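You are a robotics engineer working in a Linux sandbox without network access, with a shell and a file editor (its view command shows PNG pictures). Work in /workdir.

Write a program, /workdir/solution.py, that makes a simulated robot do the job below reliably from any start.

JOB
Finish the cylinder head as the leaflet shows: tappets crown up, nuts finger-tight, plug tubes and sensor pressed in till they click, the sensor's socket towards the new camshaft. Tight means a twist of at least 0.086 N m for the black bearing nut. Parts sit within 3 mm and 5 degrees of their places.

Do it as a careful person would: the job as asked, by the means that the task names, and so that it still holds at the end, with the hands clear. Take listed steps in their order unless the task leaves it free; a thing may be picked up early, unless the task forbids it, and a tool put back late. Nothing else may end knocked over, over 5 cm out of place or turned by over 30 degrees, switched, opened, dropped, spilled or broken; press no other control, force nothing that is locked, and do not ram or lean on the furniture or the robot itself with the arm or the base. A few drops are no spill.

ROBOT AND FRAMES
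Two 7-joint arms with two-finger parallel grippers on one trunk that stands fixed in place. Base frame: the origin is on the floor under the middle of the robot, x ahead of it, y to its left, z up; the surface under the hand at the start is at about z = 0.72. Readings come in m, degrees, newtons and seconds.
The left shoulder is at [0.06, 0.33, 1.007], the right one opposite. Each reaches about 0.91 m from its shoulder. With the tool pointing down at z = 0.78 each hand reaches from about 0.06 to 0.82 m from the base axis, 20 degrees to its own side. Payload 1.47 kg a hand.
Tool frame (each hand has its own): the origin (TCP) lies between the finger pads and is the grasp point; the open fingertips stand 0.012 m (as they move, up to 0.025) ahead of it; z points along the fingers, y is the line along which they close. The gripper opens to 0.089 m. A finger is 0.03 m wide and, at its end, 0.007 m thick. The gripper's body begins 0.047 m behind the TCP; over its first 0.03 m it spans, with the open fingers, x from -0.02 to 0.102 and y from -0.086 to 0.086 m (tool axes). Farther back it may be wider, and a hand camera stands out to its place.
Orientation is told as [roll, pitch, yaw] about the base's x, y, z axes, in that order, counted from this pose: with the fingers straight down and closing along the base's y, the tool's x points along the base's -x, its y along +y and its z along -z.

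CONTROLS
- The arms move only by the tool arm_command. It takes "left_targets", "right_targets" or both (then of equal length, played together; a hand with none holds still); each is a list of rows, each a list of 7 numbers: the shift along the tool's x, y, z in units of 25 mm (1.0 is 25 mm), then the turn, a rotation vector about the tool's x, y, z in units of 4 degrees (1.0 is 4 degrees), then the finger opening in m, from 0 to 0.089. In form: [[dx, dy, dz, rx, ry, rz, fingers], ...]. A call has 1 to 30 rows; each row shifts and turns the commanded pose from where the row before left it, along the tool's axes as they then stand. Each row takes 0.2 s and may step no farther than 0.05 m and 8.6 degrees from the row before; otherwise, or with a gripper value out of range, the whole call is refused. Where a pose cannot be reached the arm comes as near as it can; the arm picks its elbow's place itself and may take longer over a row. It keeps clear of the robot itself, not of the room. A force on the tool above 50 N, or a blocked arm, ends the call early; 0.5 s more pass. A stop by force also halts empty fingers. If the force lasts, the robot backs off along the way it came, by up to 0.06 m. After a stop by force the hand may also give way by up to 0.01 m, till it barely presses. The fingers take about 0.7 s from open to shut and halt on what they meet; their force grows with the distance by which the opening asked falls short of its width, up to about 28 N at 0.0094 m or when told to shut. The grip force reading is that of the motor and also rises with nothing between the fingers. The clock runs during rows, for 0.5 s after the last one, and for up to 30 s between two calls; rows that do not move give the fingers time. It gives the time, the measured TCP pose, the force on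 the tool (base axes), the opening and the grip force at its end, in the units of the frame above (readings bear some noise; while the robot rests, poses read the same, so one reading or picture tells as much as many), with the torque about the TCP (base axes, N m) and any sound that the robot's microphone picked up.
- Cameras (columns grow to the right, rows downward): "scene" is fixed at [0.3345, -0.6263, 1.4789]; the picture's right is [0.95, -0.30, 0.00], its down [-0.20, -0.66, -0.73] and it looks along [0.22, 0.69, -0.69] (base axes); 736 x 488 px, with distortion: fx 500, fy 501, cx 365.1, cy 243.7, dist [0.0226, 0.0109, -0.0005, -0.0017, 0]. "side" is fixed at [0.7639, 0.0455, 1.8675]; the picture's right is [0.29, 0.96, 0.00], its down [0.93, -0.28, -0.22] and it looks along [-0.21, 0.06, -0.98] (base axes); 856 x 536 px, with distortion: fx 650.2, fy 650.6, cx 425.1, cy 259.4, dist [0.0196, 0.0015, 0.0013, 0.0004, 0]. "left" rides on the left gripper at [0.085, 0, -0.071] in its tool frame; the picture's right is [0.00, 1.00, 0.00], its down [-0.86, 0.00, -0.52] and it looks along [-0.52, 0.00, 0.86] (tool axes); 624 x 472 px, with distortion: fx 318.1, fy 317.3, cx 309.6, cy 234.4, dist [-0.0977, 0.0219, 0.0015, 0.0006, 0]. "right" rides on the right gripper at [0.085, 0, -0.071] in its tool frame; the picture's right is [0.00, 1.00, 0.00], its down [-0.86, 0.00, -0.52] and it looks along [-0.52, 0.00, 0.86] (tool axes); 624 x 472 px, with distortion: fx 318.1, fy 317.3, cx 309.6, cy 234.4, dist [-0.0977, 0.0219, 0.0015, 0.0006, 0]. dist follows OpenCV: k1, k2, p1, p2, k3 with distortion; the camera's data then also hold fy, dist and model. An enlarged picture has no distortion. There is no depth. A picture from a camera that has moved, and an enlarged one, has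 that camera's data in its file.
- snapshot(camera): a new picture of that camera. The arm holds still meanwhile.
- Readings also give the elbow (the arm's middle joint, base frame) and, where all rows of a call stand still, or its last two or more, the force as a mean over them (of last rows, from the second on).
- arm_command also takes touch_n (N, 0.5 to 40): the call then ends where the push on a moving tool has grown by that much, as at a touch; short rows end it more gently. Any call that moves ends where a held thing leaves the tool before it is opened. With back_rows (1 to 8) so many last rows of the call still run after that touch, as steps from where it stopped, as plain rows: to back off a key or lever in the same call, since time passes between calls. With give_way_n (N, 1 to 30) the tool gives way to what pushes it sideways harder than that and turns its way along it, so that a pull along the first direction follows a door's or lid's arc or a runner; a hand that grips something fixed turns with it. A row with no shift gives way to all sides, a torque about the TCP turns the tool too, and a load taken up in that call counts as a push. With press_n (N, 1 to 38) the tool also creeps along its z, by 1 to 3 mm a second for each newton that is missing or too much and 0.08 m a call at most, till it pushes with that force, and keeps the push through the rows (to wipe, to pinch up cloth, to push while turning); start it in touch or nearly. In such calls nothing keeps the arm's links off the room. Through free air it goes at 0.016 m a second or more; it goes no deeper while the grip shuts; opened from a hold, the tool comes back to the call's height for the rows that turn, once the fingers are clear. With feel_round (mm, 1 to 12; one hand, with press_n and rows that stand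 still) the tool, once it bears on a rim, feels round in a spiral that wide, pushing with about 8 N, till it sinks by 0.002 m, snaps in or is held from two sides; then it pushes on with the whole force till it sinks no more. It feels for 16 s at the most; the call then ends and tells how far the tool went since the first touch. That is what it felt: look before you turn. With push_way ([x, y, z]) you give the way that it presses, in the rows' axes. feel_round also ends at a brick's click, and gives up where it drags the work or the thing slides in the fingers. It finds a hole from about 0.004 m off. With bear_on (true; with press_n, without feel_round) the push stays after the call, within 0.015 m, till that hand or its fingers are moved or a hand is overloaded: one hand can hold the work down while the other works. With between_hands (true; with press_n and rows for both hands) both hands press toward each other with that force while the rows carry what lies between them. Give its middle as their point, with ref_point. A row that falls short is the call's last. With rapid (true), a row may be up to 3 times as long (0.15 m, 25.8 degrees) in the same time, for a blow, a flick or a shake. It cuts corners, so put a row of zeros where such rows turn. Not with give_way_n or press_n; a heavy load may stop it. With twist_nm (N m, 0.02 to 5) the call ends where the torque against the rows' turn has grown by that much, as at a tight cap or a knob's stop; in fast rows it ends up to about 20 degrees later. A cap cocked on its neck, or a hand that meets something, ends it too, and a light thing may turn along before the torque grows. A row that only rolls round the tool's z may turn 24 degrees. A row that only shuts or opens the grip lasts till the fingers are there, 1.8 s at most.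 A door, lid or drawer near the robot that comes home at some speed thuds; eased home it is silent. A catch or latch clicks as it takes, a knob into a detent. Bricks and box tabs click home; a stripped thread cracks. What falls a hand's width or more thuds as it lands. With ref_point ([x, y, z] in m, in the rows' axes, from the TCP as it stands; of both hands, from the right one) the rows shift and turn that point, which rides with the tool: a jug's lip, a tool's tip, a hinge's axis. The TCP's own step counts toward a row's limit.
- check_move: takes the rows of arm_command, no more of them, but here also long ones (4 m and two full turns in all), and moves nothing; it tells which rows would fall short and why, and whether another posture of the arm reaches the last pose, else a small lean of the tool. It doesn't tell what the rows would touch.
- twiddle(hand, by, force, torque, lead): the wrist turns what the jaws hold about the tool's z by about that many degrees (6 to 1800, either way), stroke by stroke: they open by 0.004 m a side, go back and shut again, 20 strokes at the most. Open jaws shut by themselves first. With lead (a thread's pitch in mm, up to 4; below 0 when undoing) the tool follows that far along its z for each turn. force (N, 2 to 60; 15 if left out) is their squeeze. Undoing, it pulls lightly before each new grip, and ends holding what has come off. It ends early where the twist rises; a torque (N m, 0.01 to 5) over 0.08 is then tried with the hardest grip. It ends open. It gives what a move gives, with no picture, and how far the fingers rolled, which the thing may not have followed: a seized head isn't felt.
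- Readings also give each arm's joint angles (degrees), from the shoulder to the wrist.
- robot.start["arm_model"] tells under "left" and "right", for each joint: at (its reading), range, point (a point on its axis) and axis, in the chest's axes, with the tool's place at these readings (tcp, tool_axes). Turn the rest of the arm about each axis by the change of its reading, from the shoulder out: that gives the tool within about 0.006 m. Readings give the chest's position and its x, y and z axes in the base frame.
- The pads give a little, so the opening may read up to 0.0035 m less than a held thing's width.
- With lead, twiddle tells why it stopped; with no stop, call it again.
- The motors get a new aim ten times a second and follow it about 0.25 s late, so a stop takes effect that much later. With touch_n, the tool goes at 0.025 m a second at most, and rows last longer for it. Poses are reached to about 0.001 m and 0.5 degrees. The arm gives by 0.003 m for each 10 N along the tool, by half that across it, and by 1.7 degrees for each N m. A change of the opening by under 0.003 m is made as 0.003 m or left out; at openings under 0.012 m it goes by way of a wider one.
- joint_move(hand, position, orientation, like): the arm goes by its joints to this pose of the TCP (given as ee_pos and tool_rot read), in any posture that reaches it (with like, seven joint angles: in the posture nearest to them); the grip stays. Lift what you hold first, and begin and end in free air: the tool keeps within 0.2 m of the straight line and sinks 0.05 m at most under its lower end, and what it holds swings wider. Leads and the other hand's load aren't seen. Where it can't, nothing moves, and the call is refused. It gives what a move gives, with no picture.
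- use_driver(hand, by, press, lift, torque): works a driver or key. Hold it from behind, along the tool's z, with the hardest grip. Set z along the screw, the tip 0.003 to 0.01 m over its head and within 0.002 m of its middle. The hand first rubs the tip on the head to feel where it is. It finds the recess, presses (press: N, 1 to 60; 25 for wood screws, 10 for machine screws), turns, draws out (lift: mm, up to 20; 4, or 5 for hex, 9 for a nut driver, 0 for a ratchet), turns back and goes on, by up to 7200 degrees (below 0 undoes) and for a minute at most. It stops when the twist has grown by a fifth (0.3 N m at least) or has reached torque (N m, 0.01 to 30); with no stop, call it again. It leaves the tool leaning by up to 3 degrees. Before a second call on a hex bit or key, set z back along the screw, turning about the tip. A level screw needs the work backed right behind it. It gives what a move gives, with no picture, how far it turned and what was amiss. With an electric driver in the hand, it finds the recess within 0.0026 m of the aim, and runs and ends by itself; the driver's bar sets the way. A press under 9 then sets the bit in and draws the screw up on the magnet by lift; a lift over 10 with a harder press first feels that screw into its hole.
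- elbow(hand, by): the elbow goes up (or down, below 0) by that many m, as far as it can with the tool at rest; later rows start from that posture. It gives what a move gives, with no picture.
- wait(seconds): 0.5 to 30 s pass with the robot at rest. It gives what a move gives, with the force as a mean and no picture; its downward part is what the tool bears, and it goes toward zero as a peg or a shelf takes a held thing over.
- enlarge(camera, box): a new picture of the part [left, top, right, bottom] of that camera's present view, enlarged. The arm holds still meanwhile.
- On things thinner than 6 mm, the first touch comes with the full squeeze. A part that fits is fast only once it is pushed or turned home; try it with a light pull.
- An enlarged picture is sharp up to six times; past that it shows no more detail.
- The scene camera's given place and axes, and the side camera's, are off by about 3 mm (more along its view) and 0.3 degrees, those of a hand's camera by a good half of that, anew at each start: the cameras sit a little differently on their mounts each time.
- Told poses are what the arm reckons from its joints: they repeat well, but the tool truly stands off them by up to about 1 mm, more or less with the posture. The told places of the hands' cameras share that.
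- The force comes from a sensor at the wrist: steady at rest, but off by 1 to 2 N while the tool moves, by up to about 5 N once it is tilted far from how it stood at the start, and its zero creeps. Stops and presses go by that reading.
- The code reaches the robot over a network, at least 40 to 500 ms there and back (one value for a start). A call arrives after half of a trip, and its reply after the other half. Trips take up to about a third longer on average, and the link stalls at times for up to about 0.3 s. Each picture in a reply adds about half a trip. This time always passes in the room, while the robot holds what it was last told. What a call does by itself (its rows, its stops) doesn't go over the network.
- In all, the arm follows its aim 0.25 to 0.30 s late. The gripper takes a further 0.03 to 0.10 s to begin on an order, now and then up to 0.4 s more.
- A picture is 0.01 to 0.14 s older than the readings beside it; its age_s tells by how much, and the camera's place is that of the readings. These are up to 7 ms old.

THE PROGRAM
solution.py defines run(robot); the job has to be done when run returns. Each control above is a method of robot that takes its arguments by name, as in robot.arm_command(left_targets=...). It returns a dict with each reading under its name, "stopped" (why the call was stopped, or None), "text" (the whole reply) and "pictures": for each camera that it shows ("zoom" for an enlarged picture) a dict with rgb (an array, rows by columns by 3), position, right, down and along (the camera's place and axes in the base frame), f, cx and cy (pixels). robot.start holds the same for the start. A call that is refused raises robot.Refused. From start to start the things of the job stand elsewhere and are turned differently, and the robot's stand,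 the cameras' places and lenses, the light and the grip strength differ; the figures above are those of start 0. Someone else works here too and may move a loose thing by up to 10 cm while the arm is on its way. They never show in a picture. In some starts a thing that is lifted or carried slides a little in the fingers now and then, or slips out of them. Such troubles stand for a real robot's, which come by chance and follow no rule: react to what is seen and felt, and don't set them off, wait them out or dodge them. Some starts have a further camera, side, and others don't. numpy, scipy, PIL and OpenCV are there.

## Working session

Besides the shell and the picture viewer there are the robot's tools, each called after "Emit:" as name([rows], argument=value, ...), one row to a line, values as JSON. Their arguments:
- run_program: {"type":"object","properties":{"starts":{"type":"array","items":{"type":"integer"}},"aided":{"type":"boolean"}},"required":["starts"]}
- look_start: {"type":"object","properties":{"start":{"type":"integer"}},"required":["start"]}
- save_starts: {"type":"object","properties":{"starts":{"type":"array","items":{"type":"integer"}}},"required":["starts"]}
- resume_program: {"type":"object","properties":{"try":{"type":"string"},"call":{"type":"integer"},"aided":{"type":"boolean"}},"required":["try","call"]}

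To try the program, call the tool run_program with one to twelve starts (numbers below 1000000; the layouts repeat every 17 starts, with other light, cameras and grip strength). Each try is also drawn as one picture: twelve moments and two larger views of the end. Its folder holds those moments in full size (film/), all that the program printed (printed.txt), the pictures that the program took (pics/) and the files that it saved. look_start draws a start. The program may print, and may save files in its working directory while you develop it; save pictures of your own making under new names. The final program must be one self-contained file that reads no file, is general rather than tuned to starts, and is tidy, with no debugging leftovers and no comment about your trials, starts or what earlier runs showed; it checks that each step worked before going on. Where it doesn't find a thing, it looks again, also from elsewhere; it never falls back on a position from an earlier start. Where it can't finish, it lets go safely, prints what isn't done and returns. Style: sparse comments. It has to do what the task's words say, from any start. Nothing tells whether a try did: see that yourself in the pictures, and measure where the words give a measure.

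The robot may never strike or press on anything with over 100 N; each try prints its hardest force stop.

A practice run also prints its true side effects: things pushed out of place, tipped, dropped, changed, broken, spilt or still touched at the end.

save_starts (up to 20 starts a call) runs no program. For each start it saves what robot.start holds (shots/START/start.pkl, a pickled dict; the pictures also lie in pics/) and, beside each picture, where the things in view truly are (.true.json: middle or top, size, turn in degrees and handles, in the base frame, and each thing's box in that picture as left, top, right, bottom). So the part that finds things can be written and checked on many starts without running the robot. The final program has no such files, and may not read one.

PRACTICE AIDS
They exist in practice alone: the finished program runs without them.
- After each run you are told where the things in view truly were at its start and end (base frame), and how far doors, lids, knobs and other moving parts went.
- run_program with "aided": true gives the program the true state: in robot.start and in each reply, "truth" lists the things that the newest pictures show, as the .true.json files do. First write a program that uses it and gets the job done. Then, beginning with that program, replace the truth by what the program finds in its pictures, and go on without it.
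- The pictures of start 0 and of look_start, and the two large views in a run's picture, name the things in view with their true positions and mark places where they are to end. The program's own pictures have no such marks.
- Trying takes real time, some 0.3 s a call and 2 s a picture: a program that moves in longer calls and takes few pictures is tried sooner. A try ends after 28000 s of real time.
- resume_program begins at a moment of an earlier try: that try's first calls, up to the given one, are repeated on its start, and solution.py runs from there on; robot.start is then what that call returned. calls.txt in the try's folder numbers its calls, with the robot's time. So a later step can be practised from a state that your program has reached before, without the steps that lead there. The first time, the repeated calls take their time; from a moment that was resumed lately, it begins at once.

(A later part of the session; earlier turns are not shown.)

```bash
cd /workdir; cat src/00_head.py src/05_shapes.py src/10_arm.py
```

```text
"""Finishes the inlet side of the cylinder head: tappets, sensor, camshaft, caps, nuts, plug tubes."""
import itertools

import cv2
import numpy as np
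from scipy.spatial import ConvexHull
from scipy.spatial.transform import Rotation

BENCH = 0.72
MM = 0.001
X, Y, Z = np.eye(3)
DOWN = np.diag([-1.0, 1.0, -1.0])
WIDE = 0.089


class Trouble(Exception):
    """A step did not work out."""


def vec(*values):
    return np.array(values, float)


def norm(v):
    return np.linalg.norm(v, axis=-1)


def unit(v):
    return v / (norm(v)[..., None] + 1e-12)


def turn_by(vector):
    return Rotation.from_rotvec(vector).as_matrix()


def rot(axis, degrees):
    return turn_by(np.radians(np.asarray(degrees, float))[..., None] * axis)


def rotvec(matrix):
    return Rotation.from_matrix(matrix).as_rotvec()


def angle_between(a, b):
    return np.degrees(np.arccos(np.clip(((a * b).sum((-1, -2)) - 1) / 2, -1, 1)))


def heading(v):
    return np.degrees(np.arctan2(v[..., 1], v[..., 0]))


def aligning(a, b):
    """The shortest turn that takes the direction a to b."""
    return turn_by(unit(np.cross(a, b)) * np.arccos(np.clip((a * b).sum(-1, keepdims=True), -1, 1)))


class Pose:
    """A place and axes, or an array of them."""

    def __init__(self, p=(0, 0, 0), R=np.eye(3)):
        p, R = np.asarray(p, float), np.asarray(R, float)
        shape = np.broadcast_shapes(p.shape[:-1], R.shape[:-2])
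        self.p, self.R = np.broadcast_to(p, shape + (3,)).copy(), np.broadcast_to(R, shape + (3, 3)).copy()

    @staticmethod
    def stack(poses):
        return Pose([a.p for a in poses], [a.R for a in poses])

    def __getitem__(self, index):
        return Pose(self.p[index], self.R[index])

    def __matmul__(self, other):
        if isinstance(other, Pose):
            return Pose(self.p + (self.R @ other.p[..., None])[..., 0], self.R @ other.R)
        return np.asarray(other, float) @ self.R.swapaxes(-1, -2) + (self.p if self.p.ndim == 1 else self.p[:, None])

    @property
    def inv(self):
        return Pose(R=self.R.swapaxes(-1, -2)) @ Pose(-self.p)

    def moved(self, shift):
        return Pose(self.p + shift, self.R)

    def varied(self, x):
        """Shifted by x[:3] and turned about its origin by the rotation vector x[3:6]."""
        return Pose(self.p + x[:3], turn_by(x[3:6]) @ self.R)

    def towards(self, other, share):
        return Pose(self.p + share * (other.p - self.p), self.R @ turn_by(share * rotvec(self.R.T @ other.R)))


def tool_axes(yaw):
    return rot(Z, yaw) @ DOWN


# ---------------------------------------------------------------- outlines of the parts (sizes in mm)

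def ring(radius, z, x=0.0, y=0.0, n=48):
    a = np.linspace(0, 2 * np.pi, n + 1)
    return np.c_[x + radius * np.cos(a), y + radius * np.sin(a), np.full(n + 1, z)]


def post(radius, low, high, x=0.0, y=0.0, n=48):
    return np.vstack([ring(radius, low, x, y, n), ring(radius, high, x, y, n)])


def turned(*profile):
    return np.vstack([ring(radius, z) for radius, z in profile])


def brick(xs, ys, zs, edge=0.0, steps=1):
    """A box whose edges are chamfered, or rounded in more steps."""
    ball = unit(np.array([w for w in itertools.product(range(steps + 1), repeat=3) if sum(w) == steps], float))
    return np.vstack([[xs[i], ys[j], zs[k]] + edge * (ball - 1) * (2 * vec(i, j, k) - 1)
                      for i, j, k in itertools.product((0, 1), repeat=3)])


def lying(points):
    return points[:, [0, 2, 1]]


class Shape:
    """Convex solids, and rims (lines on a flat face, with the way that the face looks)."""

    def __init__(self, solids, rims=(), spacing=1.2):
        self.solids, self.hulls, lines = [corners * MM for corners in solids], [], []
        for corners in solids:
            hull = ConvexHull(corners * MM)
            self.hulls.append(np.unique(hull.equations.round(7), axis=0))
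            for face, (simplex, others) in enumerate(zip(hull.simplices, hull.neighbors)):
                for k, other in enumerate(others):
                    normals = hull.equations[[face, other], :3]
                    if other > face and normals[0] @ normals[1] < 0.9999:
                        lines.append((*hull.points[np.delete(simplex, k)], *normals))
        for rim, way in rims:
            lines += [(a, b, way, way) for a, b in zip(rim[1:] * MM, rim * MM)]
        marks = []
        for a, b, one, other in lines:
            n = int(np.ceil(norm(b - a) / (spacing * MM)))
            marks += [(a + (b - a) * (i + 0.5) / n, unit(b - a), one, other) for i in range(n)]
        self.points, self.tangents, self.one, self.other = np.array(marks).transpose(1, 0, 2)
        bend = (self.one * self.other).sum(1)
        self.sharp = (bend < 0.72) | (bend > 0.9999)

    def hides(self, points, eye):
        hidden = np.zeros(len(points), bool)
        rays = unit(points - eye)
        for planes, corners in zip(self.hulls, self.solids):
            middle = corners.mean(0)
            near = norm(np.cross(rays, middle - eye)) < norm(corners - middle).max()
            if not near.any():
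                continue
            begin = points[near] @ planes[:, :3].T + planes[:, 3] + 0.0001
            change = (eye - points[near]) @ planes[:, :3].T
            cross = -begin / np.where(change == 0, 1e-12, change)
            hidden[near] |= np.where(change < 0, cross, 0).max(1) < np.where(change >= 0, cross, 1).min(1)
        return hidden

    def outline(self, pose, eye, screens=()):
        """The edge points that the eye sees, with their tangents, in the shape's own frame."""
        own = pose.inv @ eye
        one, other = [((own - self.points) * n).sum(1) > 0 for n in (self.one, self.other)]
        seen = np.flatnonzero((one != other) | (one & self.sharp))
        for shape, place in [(self, pose), *screens]:
            seen = seen[~shape.hides(place.inv @ pose @ self.points[seen], place.inv @ eye)]
        return self.points[seen], self.tangents[seen]


def lobe(y, nose):
    a = np.radians(nose)
    return lying(np.vstack([post(14.7, y - 6, y + 6, n=32), post(7.5, y - 6, y + 6, 14 * np.cos(a), 14 * np.sin(a), 32)]))


DECK, INLET = 70, -67
SADDLES = (-82, 0, 82)
BORES = [(INLET, y + side) for y in SADDLES for side in (-23, 23)]
STUDS = [(INLET + side, y) for y in SADDLES for side in (-21, 21)]
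WASHERS = [(x, y) for x in (-28, 24) for y in (-41, 41, 130)]
WELLS, SENSOR_HOLE = [(0, y) for y in SADDLES], (0, -130)
EXHAUST_STUDS = [(x, y) for x in (33, 75) for y in SADDLES]

DECK_SHAPE = Shape([], [(ring(radius, z, *at, n), Z) for spots, radius, z, n in (
    (WASHERS, 5.2, DECK + 2.2, 24), (WASHERS, 8.9, DECK + 2.2, 32), (WELLS, 13.7, DECK, 40), ([SENSOR_HOLE], 7.1, DECK, 32),
    (STUDS + EXHAUST_STUDS, 3.1, 128.7, 16)) for at in spots], 3)
TAPPET_SHAPE = Shape([turned((13.2, 0), (14, 0.8), (14, 23.2), (13.2, 24))])
SENSOR_SHAPE = Shape([brick((-11.9, 11.9), (-10.9, 10.9), (0, 15.3), 2.4, 3), brick((-26.4, -10), (-6.9, 6.9), (3.1, 12.8), 1.3, 3),
                      turned((5.1, -13.6), (6.5, -12.1), (6.5, 1)), post(6.7, -8.2, -6.6)], spacing=0.8)
CAM_SHAPE = Shape([lying(post(*size, n=32)) for size in ((11, -139, 160), (24, 158, 165), (14.4, 69.3, 72), (14.4, 92, 94.7),
                                                          *[(11.8, y - 9, y + 9) for y in SADDLES])]
                  + [lobe(y + side, nose) for y, nose in zip(SADDLES, (-30, 210, 90)) for side in (-23, 23)], spacing=2.5)
CAP_SHAPE = Shape([brick(xs, (-8, 8), (0, 20), 0.7) for xs in ((-30, -14), (14, 30))] + [brick((-14, 14), (-8, 8), (19.9, 20))],
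                  [(ring(4.45, z, x, n=24), way) for x in (-21, 21) for z, way in ((20, Z), (0, -Z))]
                  + [(lying(ring(12.3, 8 * s)[:25]), s * Y) for s in (-1, 1)])
NUT_SHAPE = Shape([post(8.3, 0, 1.4), post(7.5, 1, 11, n=6)], [(ring(4.3, 11), Z), (ring(4.3, 0), -Z)], 0.7)
TUBE_SHAPE = Shape([turned((11.7, 0), (12.4, 0.7), (12.4, 60)), post(13.7, 55.5, 64)],
                   [(ring(9.7, 64), Z), (ring(9.7, 0), -Z)])
BLOCK_SHAPE = Shape([brick((-20, 20), (-20, 20), (0, 20), 1)], [(ring(8.4, 20), Z), (ring(7.3, 19), Z)], 2)


# ---------------------------------------------------------------- the arms

def tip_reach(opening):
    """How far the fingertips stand ahead of the TCP."""
    return np.sqrt(0.055 ** 2 - (0.0355 - (WIDE - opening) / 2) ** 2) - 0.0303


def hand_balls(opening, closing_to=None):
    """The gripper, camera and wrist as balls (x, y, z, radius) in the tool frame; the tips' corners come first."""
    h, t = opening / 2, tip_reach(closing_to or opening)
    balls = [(x, s * (h + y), t, 0) for x in (-0.015, 0.015) for y in (0, 0.007) for s in (-1, 1)]
    for s in (-1, 1):
        balls += [(x, s * (h + 0.0035), t - z, 0.0035) for z in (0.0035, 0.011, 0.019, 0.027, 0.035)
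                  for x in (-0.0115, -0.006, 0, 0.006, 0.0115)]
        balls += [(x, s * (h + 0.007), t - z, 0.0065) for x in (-0.006, 0.006) for z in (0.015, 0.025, 0.035)]
        balls += [(0, s * (h + y), t - z, 0.014) for y, z in ((0.01, 0.048), (0.025, 0.06), (0.04, 0.072))]
        balls += [(0, s * y, -z, r) for y, z, r in
                  ((0.01, 0.07, 0.024), (0.032, 0.07, 0.024), (0.024, 0.1, 0.034), (0.012, 0.14, 0.042))]
    balls += [(0.091, 0, -0.078, 0.027), (0.06, 0, -0.108, 0.015), (-0.042, 0, -0.1, 0.026),
              (0, 0, -0.185, 0.055), (0, 0, -0.25, 0.055)]
    return np.array(balls)


def placed(balls, poses):
    middles = poses @ balls[:, :3]
    return np.concatenate([middles, np.broadcast_to(balls[:, 3:], (*middles.shape[:-1], 1))], -1)


def finger_shape(opening):
    h, t = opening / 2 / MM, tip_reach(opening) / MM
    return Shape([np.array([(x, s * (h + y), t - z) for x in (-15.5, 15.5) for y, z in ((0, -0.5), (8, -0.5), (0, 70), (45, 70))])
                  for s in (-1, 1)], spacing=50)


class Chain:
    """Kinematics of one arm, for many poses at once."""

    def __init__(self, start, side):
        model = start["arm_model"][side]
        chest = Pose(start["chest position"], np.array(start["chest axes"]).T)
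        self.at, self.range = np.radians(model["at"]), np.radians(model["range"])
        self.points = chest @ model["point"]
        self.axes = unit(np.array(model["axis"]) @ chest.R.T)
        self.tool = chest @ Pose(model["tcp"], np.array(model["tool_axes"]).T)
        self.shoulder = self.points[0]
        self.sign = np.sign(self.axes[0, 2])
        self.cross = np.array([np.cross(np.eye(3), a) for a in self.axes])

    def forward(self, q):
        R, t = np.tile(np.eye(3), (len(q), 1, 1)), np.zeros((len(q), 3))
        points, axes = [], []
        for point, axis, K, a in zip(self.points, self.axes, self.cross, (q - self.at).T[:, :, None, None]):
            points.append(R @ point + t)
            axes.append(R @ axis)
            R = R @ (np.eye(3) + np.sin(a) * K + (1 - np.cos(a)) * (K @ K))
            t = points[-1] - R @ point
        return R @ self.tool.p + t, R @ self.tool.R, np.stack(points, 1), np.stack(axes, 1)

    def solve(self, poses, q=None):
        """Elbow-up joint angles for the poses, and the degrees that are left to the nearest limit."""
        p, R = poses.p, poses.R
        if q is None:
            bearing = np.arctan2(p[:, 1] - self.shoulder[1], p[:, 0] - self.shoulder[0])
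            roll = bearing - np.arctan2(-R[:, 0, 1], R[:, 1, 1]) + np.pi
            q = np.tile([0, 0.2, 0, 1.8, 0, 1.2, 0], (len(p), 1))
            q[:, 0], q[:, 6] = self.sign * bearing, self.sign * roll
        free = [0, 1, 3, 4, 5, 6]
        q = np.array(q, float)
        q[:, 2] = 0
        for _ in range(18):
            tip, axes_now, points, axes = self.forward(q)
            miss = np.c_[p - tip, 0.3 * rotvec(R @ axes_now.transpose(0, 2, 1))]
            J = np.concatenate([np.cross(axes, tip[:, None] - points), 0.3 * axes], 2)[:, free]
            step = np.linalg.solve(J @ J.transpose(0, 2, 1) + 2e-4 * np.eye(6), J @ miss[..., None])[..., 0]
            q[:, free] += step * np.minimum(1, 0.5 / (np.abs(step).max(1, keepdims=True) + 1e-9))
            q[:, 3] = np.maximum(q[:, 3], 0.45)
        q[:, 6] = (q[:, 6] + np.pi) % (2 * np.pi) - np.pi
        off_base = (norm((points[:, 5] - self.shoulder)[:, :2]) - 0.15) / 0.003
        return q, np.where(norm(miss) < 1e-3, np.minimum(self.slack(q), off_base), -99.0)

    def slack(self, q):
        limits = np.degrees(np.minimum(q - self.range[:, 0], self.range[:, 1] - q).min(1))
        stretched, flat_wrist = np.degrees(q[:, 3]) - 32, np.degrees(q[:, 5]) - 6
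        return np.minimum.reduce([limits - 6, stretched, flat_wrist, 125 - np.abs(np.degrees(q[:, 4]))])

    def balls(self, q):
        """The upper arm, forearm and wrist as balls."""
        points = self.forward(q)[2]
        shoulder, elbow, wrist = points[:, 1], points[:, 3], points[:, 5]
        middles = [(shoulder + elbow) / 2] + [elbow + s * (wrist - elbow) for s in (0, 0.33, 0.67, 1)]
        return np.concatenate([np.stack(middles, 1), np.full((len(q), 5, 1), 0.075)], 2)


class Hand:
    def __init__(self, robot, side):
        self.robot, self.side = robot, side
        self.chain = Chain(robot.start, side)
        self.mount, self.lens = np.zeros(6), View(robot.start["pictures"][side])
        self.opening = WIDE
        self.held = self.grip = None
        self.held_width, self.clicks = 0.0, 0
        self.read(robot.start)
        self.aim = self.pose

    def read(self, reply):
        def get(name):
            return reply[f"{self.side}_{name}"]
        turn = Rotation.from_euler("xyz", get("tool_rot"), degrees=True).as_matrix()
        self.pose = Pose(get("ee_pos"), turn @ DOWN)
        self.q = np.radians(get("joint angles"))
        self.force, self.moment = np.array(get("ft_force")), np.array(get("moment"))
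        self.width = get("gripper_width")
        self.stopped = reply["stopped"]
        self.clicks += any(sound in str(reply.get("heard")) for sound in ("snap", "click"))
        if self.held and ("left the tool" in str(self.stopped) or self.width < self.held_width - 0.007):
            lost, self.held, self.aim = self.held, None, self.pose
            lost.pose = self.pose @ self.grip.inv
            raise Trouble(f"a {lost.kind.name} slipped out of the fingers")

    def follow(self, poses, **options):
        """Plays the poses, one a row. False if the call was stopped."""
        for first in range(0, len(poses), 30):
            rows, begin = [], self.aim
            for pose in poses[first:first + 30]:
                step = self.aim.inv @ pose
                rows.append([*(step.p / 0.025).tolist(), *(np.degrees(rotvec(step.R)) / 4).tolist(),
                             float(self.opening)])
                self.aim = pose
            self.read(self.robot.arm_command(**{f"{self.side}_targets": rows}, **options))
            if self.stopped or options.keys() & {"press_n", "give_way_n"}:
                way = self.aim.p - begin.p
                if "touch_n" in options and norm(way) > 1e-4 and angle_between(begin.R, self.aim.R) < 1:
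                    self.aim = begin.towards(self.aim, (self.pose.p - begin.p) @ way / (way @ way))
                if norm(self.aim.p - self.pose.p) > 0.002 or "touch_n" not in options:
                    self.aim = self.pose
            if self.stopped:
                return False
        return True

    def line(self, goal, step=0.02, **options):
        return self.follow(between(self.aim, goal, step) or [goal], **options)

    def shift(self, by, step=0.02, **options):
        return self.line(self.aim.moved(by), step, **options)

    def settle(self, goal, within=0.0003):
        """Corrects the aim until the measured pose is the goal."""
        for gain in (1, 0.8, 0.7, 0.6, 0.5):
            miss, turn = goal.p - self.pose.p, rotvec(goal.R @ self.pose.R.T)
            if norm(miss) > 0.012:
                raise Trouble(f"the {self.side} arm does not get there")
            if norm(miss[:2]) < within and abs(miss[2]) < 2 * within and norm(turn) < 0.007:
                return
            self.line(self.aim.varied(gain * np.r_[miss, turn]))

    def fingers(self, opening):
        self.opening = opening
        self.follow([self.aim])

    def rest(self, rows=3, **options):
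        return self.follow([self.aim] * rows, **options)

    def lift(self, height):
        """Draws straight up, giving way to whatever the fingers rub on."""
        top = self.pose.p[2] + height
        if not (self.shift(0.024 * Z, 0.003, give_way_n=4) and self.shift((top - self.aim.p[2]) * Z, 0.008)):
            raise Trouble(f"the {self.side} hand did not come free")

    def feel(self, force, width):
        """Feels round for the way in, pressing straight down."""
        self.rest(2, press_n=force, feel_round=width, push_way=(-self.pose.R[2]).tolist())

    def twiddle(self, **options):
        self.read(self.robot.twiddle(hand=self.side, **options))
        self.aim, self.opening = self.pose, self.width

    def swing(self, pose, q=None):
        """Goes by the joints into the elbow-up posture. False if the call was stopped."""
        angles = Rotation.from_matrix(pose.R @ DOWN).as_euler("xyz", degrees=True)
        like = np.degrees(self.chain.solve(pose[None])[0][0] if q is None else q)
        self.read(self.robot.joint_move(hand=self.side, position=pose.p.tolist(), orientation=angles.tolist(),
                                        like=like.tolist()))
        self.aim = self.pose if self.stopped else pose
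        return not self.stopped

    def cross(self, postures):
        """Goes through the postures by a joint move, or by rows where that is refused."""
        path = Pose(*self.chain.forward(postures)[:2])
        try:
            return self.swing(path[-1], postures[-1])
        except self.robot.Refused:
            stations = [self.aim, *path]
            return self.follow([pose for a, b in zip(stations, stations[1:]) for pose in between(a, b, 0.04)])

    def balls(self, poses, q):
        own = hand_balls(max(self.opening, self.width))
        if self.held:
            own = np.vstack([own, placed(self.held.kind.balls, self.grip.inv)])
        return np.concatenate([placed(own, poses), self.chain.balls(q)], 1)

    def bodies(self, pose, q):
        """This arm and its foot, as the other arm has to keep clear of them."""
        balls = np.vstack([self.chain.balls(q[None])[0], [[*pose @ (-0.1 * Z), 0.1]]])
        foot = body(post(110, -300, 90), Pose(self.chain.shoulder))
        return [(Pose(ball[:3]), np.full(3, ball[3]), ball[3]) for ball in balls] + [foot]
```

```bash
cd /workdir; cat src/20_room.py src/25_kinds.py src/30_view.py src/35_search.py
```

```text
# ---------------------------------------------------------------- keeping clear

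def body(corners, frame=Pose()):
    """The box round the corners (mm), or the upright cylinder if they lie in one: (frame, half sizes, rounding)."""
    middle, half = (corners.max(0) + corners.min(0)) / 2 * MM, np.ptp(corners, axis=0) / 2 * MM
    is_round = norm(corners[:, :2] * MM - middle[:2]).max() < 1.01 * half[:2].min()
    return frame @ Pose(middle), half, half[:2].min() * is_round


def roller(corners, frame):
    """The same for a box or cylinder that lies along y."""
    return body(lying(corners) * [1, -1, 1], frame @ Pose(R=rot(X, -90)))


def corner_gap(a, b):
    return np.hypot(np.maximum(a, 0), np.maximum(b, 0)) + np.minimum(np.maximum(a, b), 0)


def clearance(balls, bodies, most=0.04):
    """For each set of balls, the smallest gap to any of the bodies."""
    flat = balls.reshape(-1, 4).T.copy()
    middles, radii = flat[:3], flat[3]
    low, high = middles - radii - most, middles + radii + most
    lowest, highest, gaps = low.min(1), high.max(1), np.full(len(radii), most)
    for frame, half, rounding in bodies:
        begin, end = frame.p - np.abs(frame.R) @ half, frame.p + np.abs(frame.R) @ half
        if np.all((end > lowest) & (begin < highest)):
            near = np.flatnonzero((low[2] < end[2]) & (low[1] < end[1]) & (high[1] > begin[1])
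                                  & (low[0] < end[0]) & (high[0] > begin[0]))
            a, b, c = np.abs(frame.R.T @ (middles[:, near] - frame.p[:, None])) - half[:, None]
            side = corner_gap(a + rounding, b + rounding) - rounding
            gaps[near] = np.minimum(gaps[near], corner_gap(side, c) - radii[near])
    return gaps.reshape(balls.shape[:2]).min(1)


def between(a, b, step=0.02):
    n = int(np.ceil(max(norm(b.p - a.p) / step, angle_between(a.R, b.R) / 6) - 1e-4))
    return [a.towards(b, s) for s in np.linspace(0, 1, n + 1)[1:]]


def plan_route(hand, goal, bodies):
    """Rows up, joint moves across and rows down to the goal, as low as keeps clear; None if there is no such way."""
    chain, begin = hand.chain, hand.aim
    ends, slack = chain.solve(Pose.stack([begin, goal]))
    if slack[1] < -3:
        return None
    room = clearance(hand.balls(Pose.stack([begin, goal]), ends), bodies)

    def raised(pose, height, inwards):
        pull = unit((chain.shoulder - pose.p) * [1, 1, 0]) * inwards
        return pose.moved(Z * max(0, height - pose.p[2]) + pull)

    for height, inwards in itertools.product(np.arange(0.78, 1.25, 0.03), (0, 0.05, -0.05)):
        first, last = raised(begin, height, inwards), raised(goal, height, inwards)
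        rise, fall = [begin] + between(begin, first, 0.03), [last] + between(last, goal, 0.03)
        up, up_slack = chain.solve(Pose.stack(rise), [ends[0]] * len(rise))
        down, down_slack = chain.solve(Pose.stack(fall), [ends[1]] * len(fall))
        up[:, 6] += 2 * np.pi * np.round((hand.q[6] - up[:, 6]) / (2 * np.pi))
        if up_slack.min() < -50 or down_slack.min() < -4 or np.ptp(down[:, 6]) > 2:
            continue
        change = down[0] - up[-1]
        legs = 1 + int(max(abs(change[0]) / 0.7, abs(change[6]) / 2.2))
        across = up[-1] + np.linspace(0, 1, 20 * legs + 1)[1:, None] * change
        q = np.vstack([up, across, down])
        path = Pose(*chain.forward(q)[:2])
        away = np.array([norm(path.p - e.p) + 0.002 * angle_between(path.R, e.R) for e in (begin, goal)]).T
        wanted = np.minimum(0.025, (np.minimum(room, 0.012) - 0.002 + 0.25 * np.maximum(0, away - 0.03)).min(1))
        if np.all(clearance(hand.balls(path, q), bodies) >= wanted):
            return rise[1:], np.split(across, legs), fall[1:]
    return None


LEANS = sorted({*range(0, 360, 15), *[a + b for a in range(0, 360, 90) for b in (-7, 7)]})


def is_red(c):
    return (c[..., 0] > 1.7 * c[..., 1] + 6) & (c[..., 0] > 1.7 * c[..., 2] + 6)


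def is_blue(c):
    return (c[..., 2] > 1.9 * c[..., 0] + 6) & (c[..., 2] > 1.3 * c[..., 1])


def is_wood(c):
    return (c[..., 0] > 1.6 * c[..., 2] + 6) & (c[..., 1] > 1.15 * c[..., 2]) & ~is_red(c)


def rest(height, *turns):
    """How a part lies on the bench: the height of its origin in mm and the turns that lay it down."""
    R = np.eye(3)
    for axis, degrees in turns:
        R = rot(axis, degrees) @ R
    return Pose([0, 0, BENCH + height * MM], R)


def grasps(middle, closing, approach, width, face, leans=LEANS, shifts=(0, -4, 4, -8, 8), enough=14):
    """Ways to take two faces (half sizes, mm) between the pads: tool poses in the part's frame, widths and costs."""
    axes = np.array([np.cross(closing, approach), closing, approach]).T
    spots = np.array([(x, 0, z) for x in np.arange(-face[0], face[0] + 0.1) for z in np.arange(-face[1], face[1] + 0.1)])
    rows = []
    for lean in leans:
        turn = rot(Y, lean)
        x, _, z = (spots @ turn).T
        for shift, depth in itertools.product(shifts, np.arange(z.min() + 4, min(z.min() + 36, z.max() + 9), 1.5)):
            covered = (np.abs(x - shift) < 14.5) & (z < depth) & (z > depth - 28)
            span = norm(np.ptp(spots[covered], axis=0)) if covered.any() else 0
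            if span >= 4:
                off_middle = norm(spots[covered].mean(0)) + norm(vec(x[covered].mean() - shift, z[covered].mean() - depth + 9))
                tip = vec(shift, 0, depth - tip_reach(width * MM) / MM)
                rows.append((vec(*middle) * MM + axes @ turn @ tip * MM, axes @ turn, width * MM,
                             6 * (1 - min(span / enough, 1)) + 0.06 * off_middle + 0.05 * abs(shift)))
    return rows


def lobe_grasps(roll, sign):
    """By the lobe at the camshaft's centre of mass, which the pads meet at its nose and its heel."""
    closing, approach, nose = rot(Y, roll) @ X, rot(Y, roll) @ -Z, rot(Y, -210) @ (14 * X)
    out, down = 7.5 - nose @ closing, nose @ approach
    middle = 23 * Y + (14.7 - out) / 2 * closing + down / 2 * approach
    return grasps(middle, sign * closing, approach, 14.7 + out, (6, down / 2 + 3), (0,), (-4, 4), 30)


class Kind:
    """period: after how many degrees about its z the part looks the same (0: always)."""

    def __init__(self, name, shape, rests, period, ways=(), colour=None):
        self.name, self.shape, self.rests, self.period, self.colour = name, shape, rests, period, colour
        corners = np.vstack(shape.solids)
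        self.middle, half = (corners.max(0) + corners.min(0)) / 2, np.ptp(corners, axis=0) / 2
        self.radius = norm(corners - self.middle).max()
        thick, long = np.sort(half)[1], np.eye(3)[half.argmax()] * half.max()
        self.balls = np.array([[*(self.middle + s * long * (1 - 0.7 * thick / half.max())), 1.1 * thick]
                               for s in np.linspace(-1, 1, 1 + int(2 * half.max() / thick))])
        self.alike = Pose(R=rot(Z, np.arange(0, 360, period or 15)))
        if ways:
            p, R, self.widths, self.costs = map(np.array, zip(*ways))
            self.grasps = Pose(p, R)

    def looks_right(self, views, pose):
        if self.colour is None:
            return True
        test, points = self.colour[0], pose @ (self.colour[1] * MM)
        return any(np.mean(test(view.colours(points)) & view.shows(points)) > 0.3 for view in views)


TAPPET = Kind("tappet", TAPPET_SHAPE, [rest(0), rest(14, (Y, 90))], 0, grasps((0, 0, 12), Y, -Z, 28, (0, 11), enough=10))
SENSOR = Kind("sensor", SENSOR_SHAPE, [rest(11, (X, 90)), rest(11, (X, -90)), rest(15.3, (X, 180)), rest(12, (Y, 90))], 360,
              [way for s in (1, -1) for way in grasps((0, 0, 7.6), s * Y, -Z, 22, (10, 6), enough=20)
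               + grasps((-7.2, 0, 7.6), s * X, -Z, 38.4, (6, 4))],
              (is_blue, brick((-24, -17), (-3, 3), (5, 10))))
CAMSHAFT = Kind("camshaft", CAM_SHAPE, [rest(30), rest(20, (X, 2.5))], 360,
                [way for sign in (1, -1) for roll in (0, -10, 10, -20, 20) for way in lobe_grasps(roll, sign)])
CAP = Kind("bearing cap", CAP_SHAPE, [rest(0), rest(8, (X, 90)), rest(21.2, (X, 180))], 180,
           grasps((0, 0, 10), X, -Z, 60, (7, 9), enough=18) + grasps((0, 0, 10), Y, -Z, 16, (20, 9), enough=30))
NUT = Kind("nut", NUT_SHAPE, [rest(0), rest(11, (X, 180)), rest(8.2, (Z, 30), (Y, 99))], 60,
           grasps((0, 0, 7), Y, -Z, 13, (3, 4), enough=9))
TUBE = Kind("plug tube", TUBE_SHAPE, [rest(12.4, (Y, 88.6)), rest(0), rest(64, (X, 180))], 0,
            grasps((0, 0, 34), Y, -Z, 25, (0, 30), enough=20) + grasps((0, 0, 32), Z, -X, 64, (8, 8), (0,)),
            (is_red, ring(12, 61, n=12)))
BLOCK = Kind("block", BLOCK_SHAPE, [rest(0)], 90, colour=(is_wood, ring(14, 20, n=12)))


# ---------------------------------------------------------------- cameras

LENS = Pose([0.085, 0, -0.071], np.array([[0, 1, 0], [-0.856, 0, -0.517], [-0.517, 0, 0.856]]).T)
SIGHT = rot(Y, -17) @ Z


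def freedoms(shifts, turns, axes=np.eye(3)):
    """The ways in which a pose may be off, and roughly how far (mm, degrees)."""
    rows = np.diag(np.r_[np.multiply(shifts, MM), np.radians(turns)]) @ np.kron(np.eye(2), axes.T)
    return rows[norm(rows) > 0]


SLIDE = freedoms((5, 5, 0), (0, 0, 12))


def sample(image, uv):
    uv = uv.astype(np.float32)
    return cv2.remap(image, uv[..., 0], uv[..., 1], cv2.INTER_LINEAR, borderMode=cv2.BORDER_REPLICATE)


class View:
    def __init__(self, picture, mount=np.zeros(6), screens=()):
        u, _, vt = np.linalg.svd(np.array([picture["right"], picture["down"], picture["along"]]).T)
        self.told = Pose(picture["position"], u @ vt)
        self.pose = self.told @ Pose().varied(mount)
        self.focal = vec(picture["f"], picture.get("fy", picture["f"]))
        self.centre = vec(picture["cx"], picture["cy"]) - 0.5
        self.bend = picture.get("dist", np.zeros(5))
        self.image = cv2.GaussianBlur(picture["rgb"].astype(np.float32), (0, 0), 0.7)
        self.size = vec(*self.image.shape[1::-1])
        self.screens = list(screens)

    def project(self, points, pose=None):
        q = (pose or self.pose).inv @ points
        xy = q[..., :2] / np.maximum(q[..., 2:], 1e-3)
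        r2 = np.minimum((xy ** 2).sum(-1, keepdims=True), 4)
        return xy * (1 + self.bend[0] * r2 + self.bend[1] * r2 ** 2) * self.focal + self.centre

    def shows(self, points, border=2):
        uv = self.project(points)
        return np.all((uv > border) & (uv < self.size - 1 - border), axis=-1)

    def onto(self, points, height):
        """Where the lines of sight through the points meet a level plane."""
        rays = points - self.pose.p
        return self.pose.p + rays * (height - self.pose.p[2]) / rays[..., 2:]

    def colours(self, points):
        return sample(self.image, self.project(points)[None])[0]


class Edges:
    """The picture's edges near an outline: for each point, their offsets along its normal and their strengths."""

    def __init__(self, view, shape, pose, reach):
        points, tangents = shape.outline(pose, view.pose.p, view.screens)
        shown = view.shows(pose @ points, 4)
        self.view, self.points = view, points[shown]
        self.share = shown.sum() / max(1, len(shape.outline(pose, view.pose.p)[0]))
        self.uv = view.project(pose @ self.points)
        self.scale = view.focal[0] / norm(pose.p - view.pose.p)
        along = unit(view.project(pose @ (self.points + 1e-4 * tangents[shown])) - self.uv)
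        self.normals = along[:, ::-1] * [1, -1]
        steps = np.arange(-np.ceil(reach * self.scale) - 4, np.ceil(reach * self.scale) + 5)
        self.offsets, self.strengths = np.zeros((2, len(self.uv), len(steps) - 4))
        if len(self.uv):
            line = self.uv[:, None] + steps[:, None] * self.normals[:, None]
            wide = np.clip(0.0004 * self.scale, 1, 3)
            tones = np.array([sample(view.image, line + k * wide * along[:, None]) for k in (-1, -0.5, 0, 0.5, 1)])
            mean = tones.mean(0)
            across = norm(mean[:, 2:] - mean[:, :-2])
            aslant = norm(tones[4] - tones[0])[:, 1:-1] / wide
            contrast = (np.maximum(across - aslant - 1.5, 0) / (norm(mean[:, 1:-1]) + 25))[:, 1:-1]
            before, peak, after = across[:, :-2], across[:, 1:-1], across[:, 2:]
            self.offsets = steps[2:-2] + 0.5 * (after - before) / np.maximum(2 * peak - before - after, 1e-3)
            self.strengths = ((peak > before) & (peak >= after)) * contrast ** 2 / (contrast ** 2 + 0.05 ** 2)

    def shift(self, pose, camera):
        return ((self.view.project(pose @ self.points, camera) - self.uv) * self.normals).sum(1)

    def pull(self, shift, blur):
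        """Each point's way to the edges within the blur (in pixels), and how much it counts."""
        ways = self.offsets - shift[:, None]
        weights = self.strengths * np.exp(-0.5 * (ways / blur) ** 2)
        total = weights.sum(1)
        return (weights * ways).sum(1) / (total + 1e-9), total / (total + 0.3), weights.max(1)


def adjust(views, shape, model, count, reach, whole=True):
    """Fits the numbers x of model(x, view) -> (the shape's pose, the camera's pose). Gives x and the fit's quality."""
    x = np.zeros(count)
    for wide in (reach, reach / 3, reach / 6):
        found = []
        for view in views:
            pose, view.pose = model(x, view)
            found.append(Edges(view, shape, pose, 2 * wide))
        found, base = [edges for edges in found if len(edges.uv) > 5], x
        if not found:
            return x, 0.0
        slopes = [np.array([e.shift(*model(x + 1e-3 * step, e.view)) / 1e-3 for step in np.eye(count)]).T for e in found]
        for blur in np.geomspace(wide, wide / 3, 8):
            normal, right = np.eye(count), -x
            for edges, J in zip(found, slopes):
                ways, weights, _ = edges.pull(J @ (x - base), max(blur * edges.scale, 0.8))
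                normal, right = normal + J.T * weights @ J / 4, right + J.T @ (weights * ways) / 4
            x = x + np.linalg.solve(normal, right)
    matched = [e.pull(J @ (x - base), max(0.00025 * e.scale, 1.0))[2] for e, J in zip(found, slopes)]
    shown = 2 * sum(e.share for e in found) if whole else sum(map(len, matched)) / 40
    return x, float(np.concatenate(matched).mean() * min(1, shown))


def refine(views, shape, pose, free=SLIDE, reach=0.003, whole=True):
    """The pose near the given one at which the outline lies on the pictures' edges, and the share that does."""
    x, quality = adjust(views, shape, lambda x, view: (pose.varied(x @ free), view.pose), len(free), reach, whole)
    return pose.varied(x @ free), quality


def enlarged(hand, points, screens=()):
    """An enlarged picture from the hand's camera that takes in the points."""
    lens = hand.lens
    uv = lens.project(points, hand.pose @ LENS)
    low, high = np.clip([uv.min(0), uv.max(0)], 0, lens.size)
    half = np.clip(((high - low) / lens.size).max(), 1 / 6, 1) * lens.size / 2
    middle = np.clip((low + high) / 2, half, lens.size - half)
    reply = hand.robot.enlarge(camera=hand.side, box=np.r_[middle - half, middle + half].astype(int).tolist())
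    hand.read(reply)
    picture = dict(reply["pictures"]["zoom"], position=hand.pose @ LENS.p)
    return View(picture, hand.mount, [(finger_shape(hand.width), hand.pose), *screens])


def around(point, radius):
    return point + radius * np.vstack([np.eye(3), -np.eye(3)])


# ---------------------------------------------------------------- searching the bench

class Plan:
    """Pictures redrawn on a level rectangle."""

    def __init__(self, views, low, high, height, cell=MM):
        self.low, self.cell, self.height = np.array(low[:2]), cell, height
        xs, ys = np.meshgrid(*[np.arange(low[k], high[k], cell) for k in (0, 1)], indexing="ij")
        self.grid = np.stack([xs, ys, np.full_like(xs, height)], -1)
        self.layers = []
        for view in views:
            uv = view.project(self.grid)
            open_to_view = np.zeros(view.image.shape[:2], np.uint8)
            open_to_view[4:-4, 4:-4] = 1
            for shape, pose in view.screens:
                for corners in shape.solids:
                    cv2.fillConvexPoly(open_to_view, cv2.convexHull(view.project(pose @ corners).astype(np.int32)), 0)
            blur = 0.5 * cell * view.focal[0] / (view.pose.p[2] - height)
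            self.layers.append((sample(cv2.GaussianBlur(view.image, (0, 0), blur), uv), sample(open_to_view, uv) > 0))

    def where(self, test):
        return np.any([test(image) & seen for image, seen in self.layers], axis=0).astype(np.float32)

    def edges(self):
        """How clear an edge each cell has, for eight directions of its normal."""
        maps = np.zeros((8, *self.grid.shape[:2]), np.float32)
        for image, seen in self.layers:
            if seen.any():
                part = tuple(slice(i.min(), i.max() + 1) for i in np.nonzero(seen))
                gx, gy = [cv2.Sobel(image[part], -1, dx, 1 - dx, scale=0.25) for dx in (0, 1)]
                slopes = [norm(gx * np.cos(a) + gy * np.sin(a)) for a in np.arange(8, dtype=np.float32) * np.pi / 8]
                level = norm(image[part]) + 25
                for k in range(8):
                    contrast = np.maximum(slopes[k] - 1.3 * slopes[k - 4] - 1.5, 0) / level * seen[part]
                    maps[k][part] = np.maximum(maps[k][part], contrast ** 2 / (contrast ** 2 + 0.08 ** 2))
        return maps

    def gather(self, maps, offsets):
        """For each cell, the mean of the maps at these offsets from it."""
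        total = np.zeros(self.grid.shape[:2], np.float32)
        for image, step in zip(maps, np.round(offsets[:, :2] / self.cell).astype(int)):
            if np.all(np.abs(step) < total.shape):
                to, source = [tuple(slice(max(0, s * d), n + min(0, s * d)) for d, n in zip(step, total.shape))
                              for s in (-1, 1)]
                total[to] += image[source]
        return total / len(offsets)

    def peaks(self, scores, least, apart):
        """The best places of a series of score maps, best first, each with the number of its map."""
        best, which = np.zeros(self.grid.shape[:2], np.float32), np.zeros(self.grid.shape[:2], int)
        for k, score in enumerate(scores):
            which[score > best] = k
            best = np.maximum(best, score)
        tops = (best > least) & (best == cv2.dilate(best, np.ones((int(apart / self.cell) | 1,) * 2)))
        return [(self.grid[tops][i], which[tops][i]) for i in np.argsort(-best[tops])]


def search(views, shape, lie, yaws, low, high, level, cell=MM, colour=None, most=25):
    """Likely poses of a shape that lies in a given way; level is the height of its clearest edges."""
    plan = Plan(views, low, high, level, cell)
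    maps, tint = plan.edges(), plan.where(colour[0]) if colour else None
    middle = plan.grid.mean((0, 1))
    eye = views[0].pose.p if len(views) == 1 else middle + 0.5 * Z
    poses = [Pose([*middle[:2], lie.p[2]], rot(Z, yaw) @ lie.R) for yaw in yaws]

    def flat(points):
        return eye + (points - eye) * (level - eye[2]) / (points - eye)[:, 2:] - middle

    def score(pose):
        points, tangents = [a[::1 + len(a) // 110] for a in shape.outline(pose, eye)]
        offsets = flat(pose @ points)
        ways = np.round(heading(flat(pose @ (points + 1e-4 * tangents)) - offsets) / 22.5 + 4).astype(int) % 8
        fit = plan.gather([maps[k] for k in ways], offsets)
        return fit * (plan.gather(itertools.repeat(tint), flat(pose @ (colour[1] * MM))) > 0.3) if colour else fit

    return [Pose([*at[:2], lie.p[2]], poses[k].R) for at, k in plan.peaks(map(score, poses), 0.25, 8 * cell)[:most]]


def spot(views, kind, lie, low, high):
    """Parts of a kind that lie in a given way, as (quality, pose)."""
    top = (lie @ np.vstack(kind.shape.solids))[:, 2].max()
    upright = abs(lie.R[2, 2]) > 0.99
    period = (kind.period or 1) if upright else 360
    level = top if upright and kind is not CAMSHAFT else (lie @ kind.middle)[2]
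    cell = 2 * MM if kind is CAMSHAFT else MM
    yaws = np.arange(0, period, np.degrees(3 * cell / kind.radius))
    found = []
    for pose in search(views, kind.shape, lie, yaws, low, high, level, cell, kind.colour):
        near = [view for view in views if view.shows(pose @ kind.middle, -kind.radius * view.focal[0])]
        fits = [refine(group, kind.shape, pose)
                for group in ([near] if kind is CAMSHAFT else [[view] for view in near])]
        pose, quality = max(fits, key=lambda fit: fit[1], default=(pose, 0))
        if kind.looks_right(near, pose):
            found.append((quality, pose))
    return found
```

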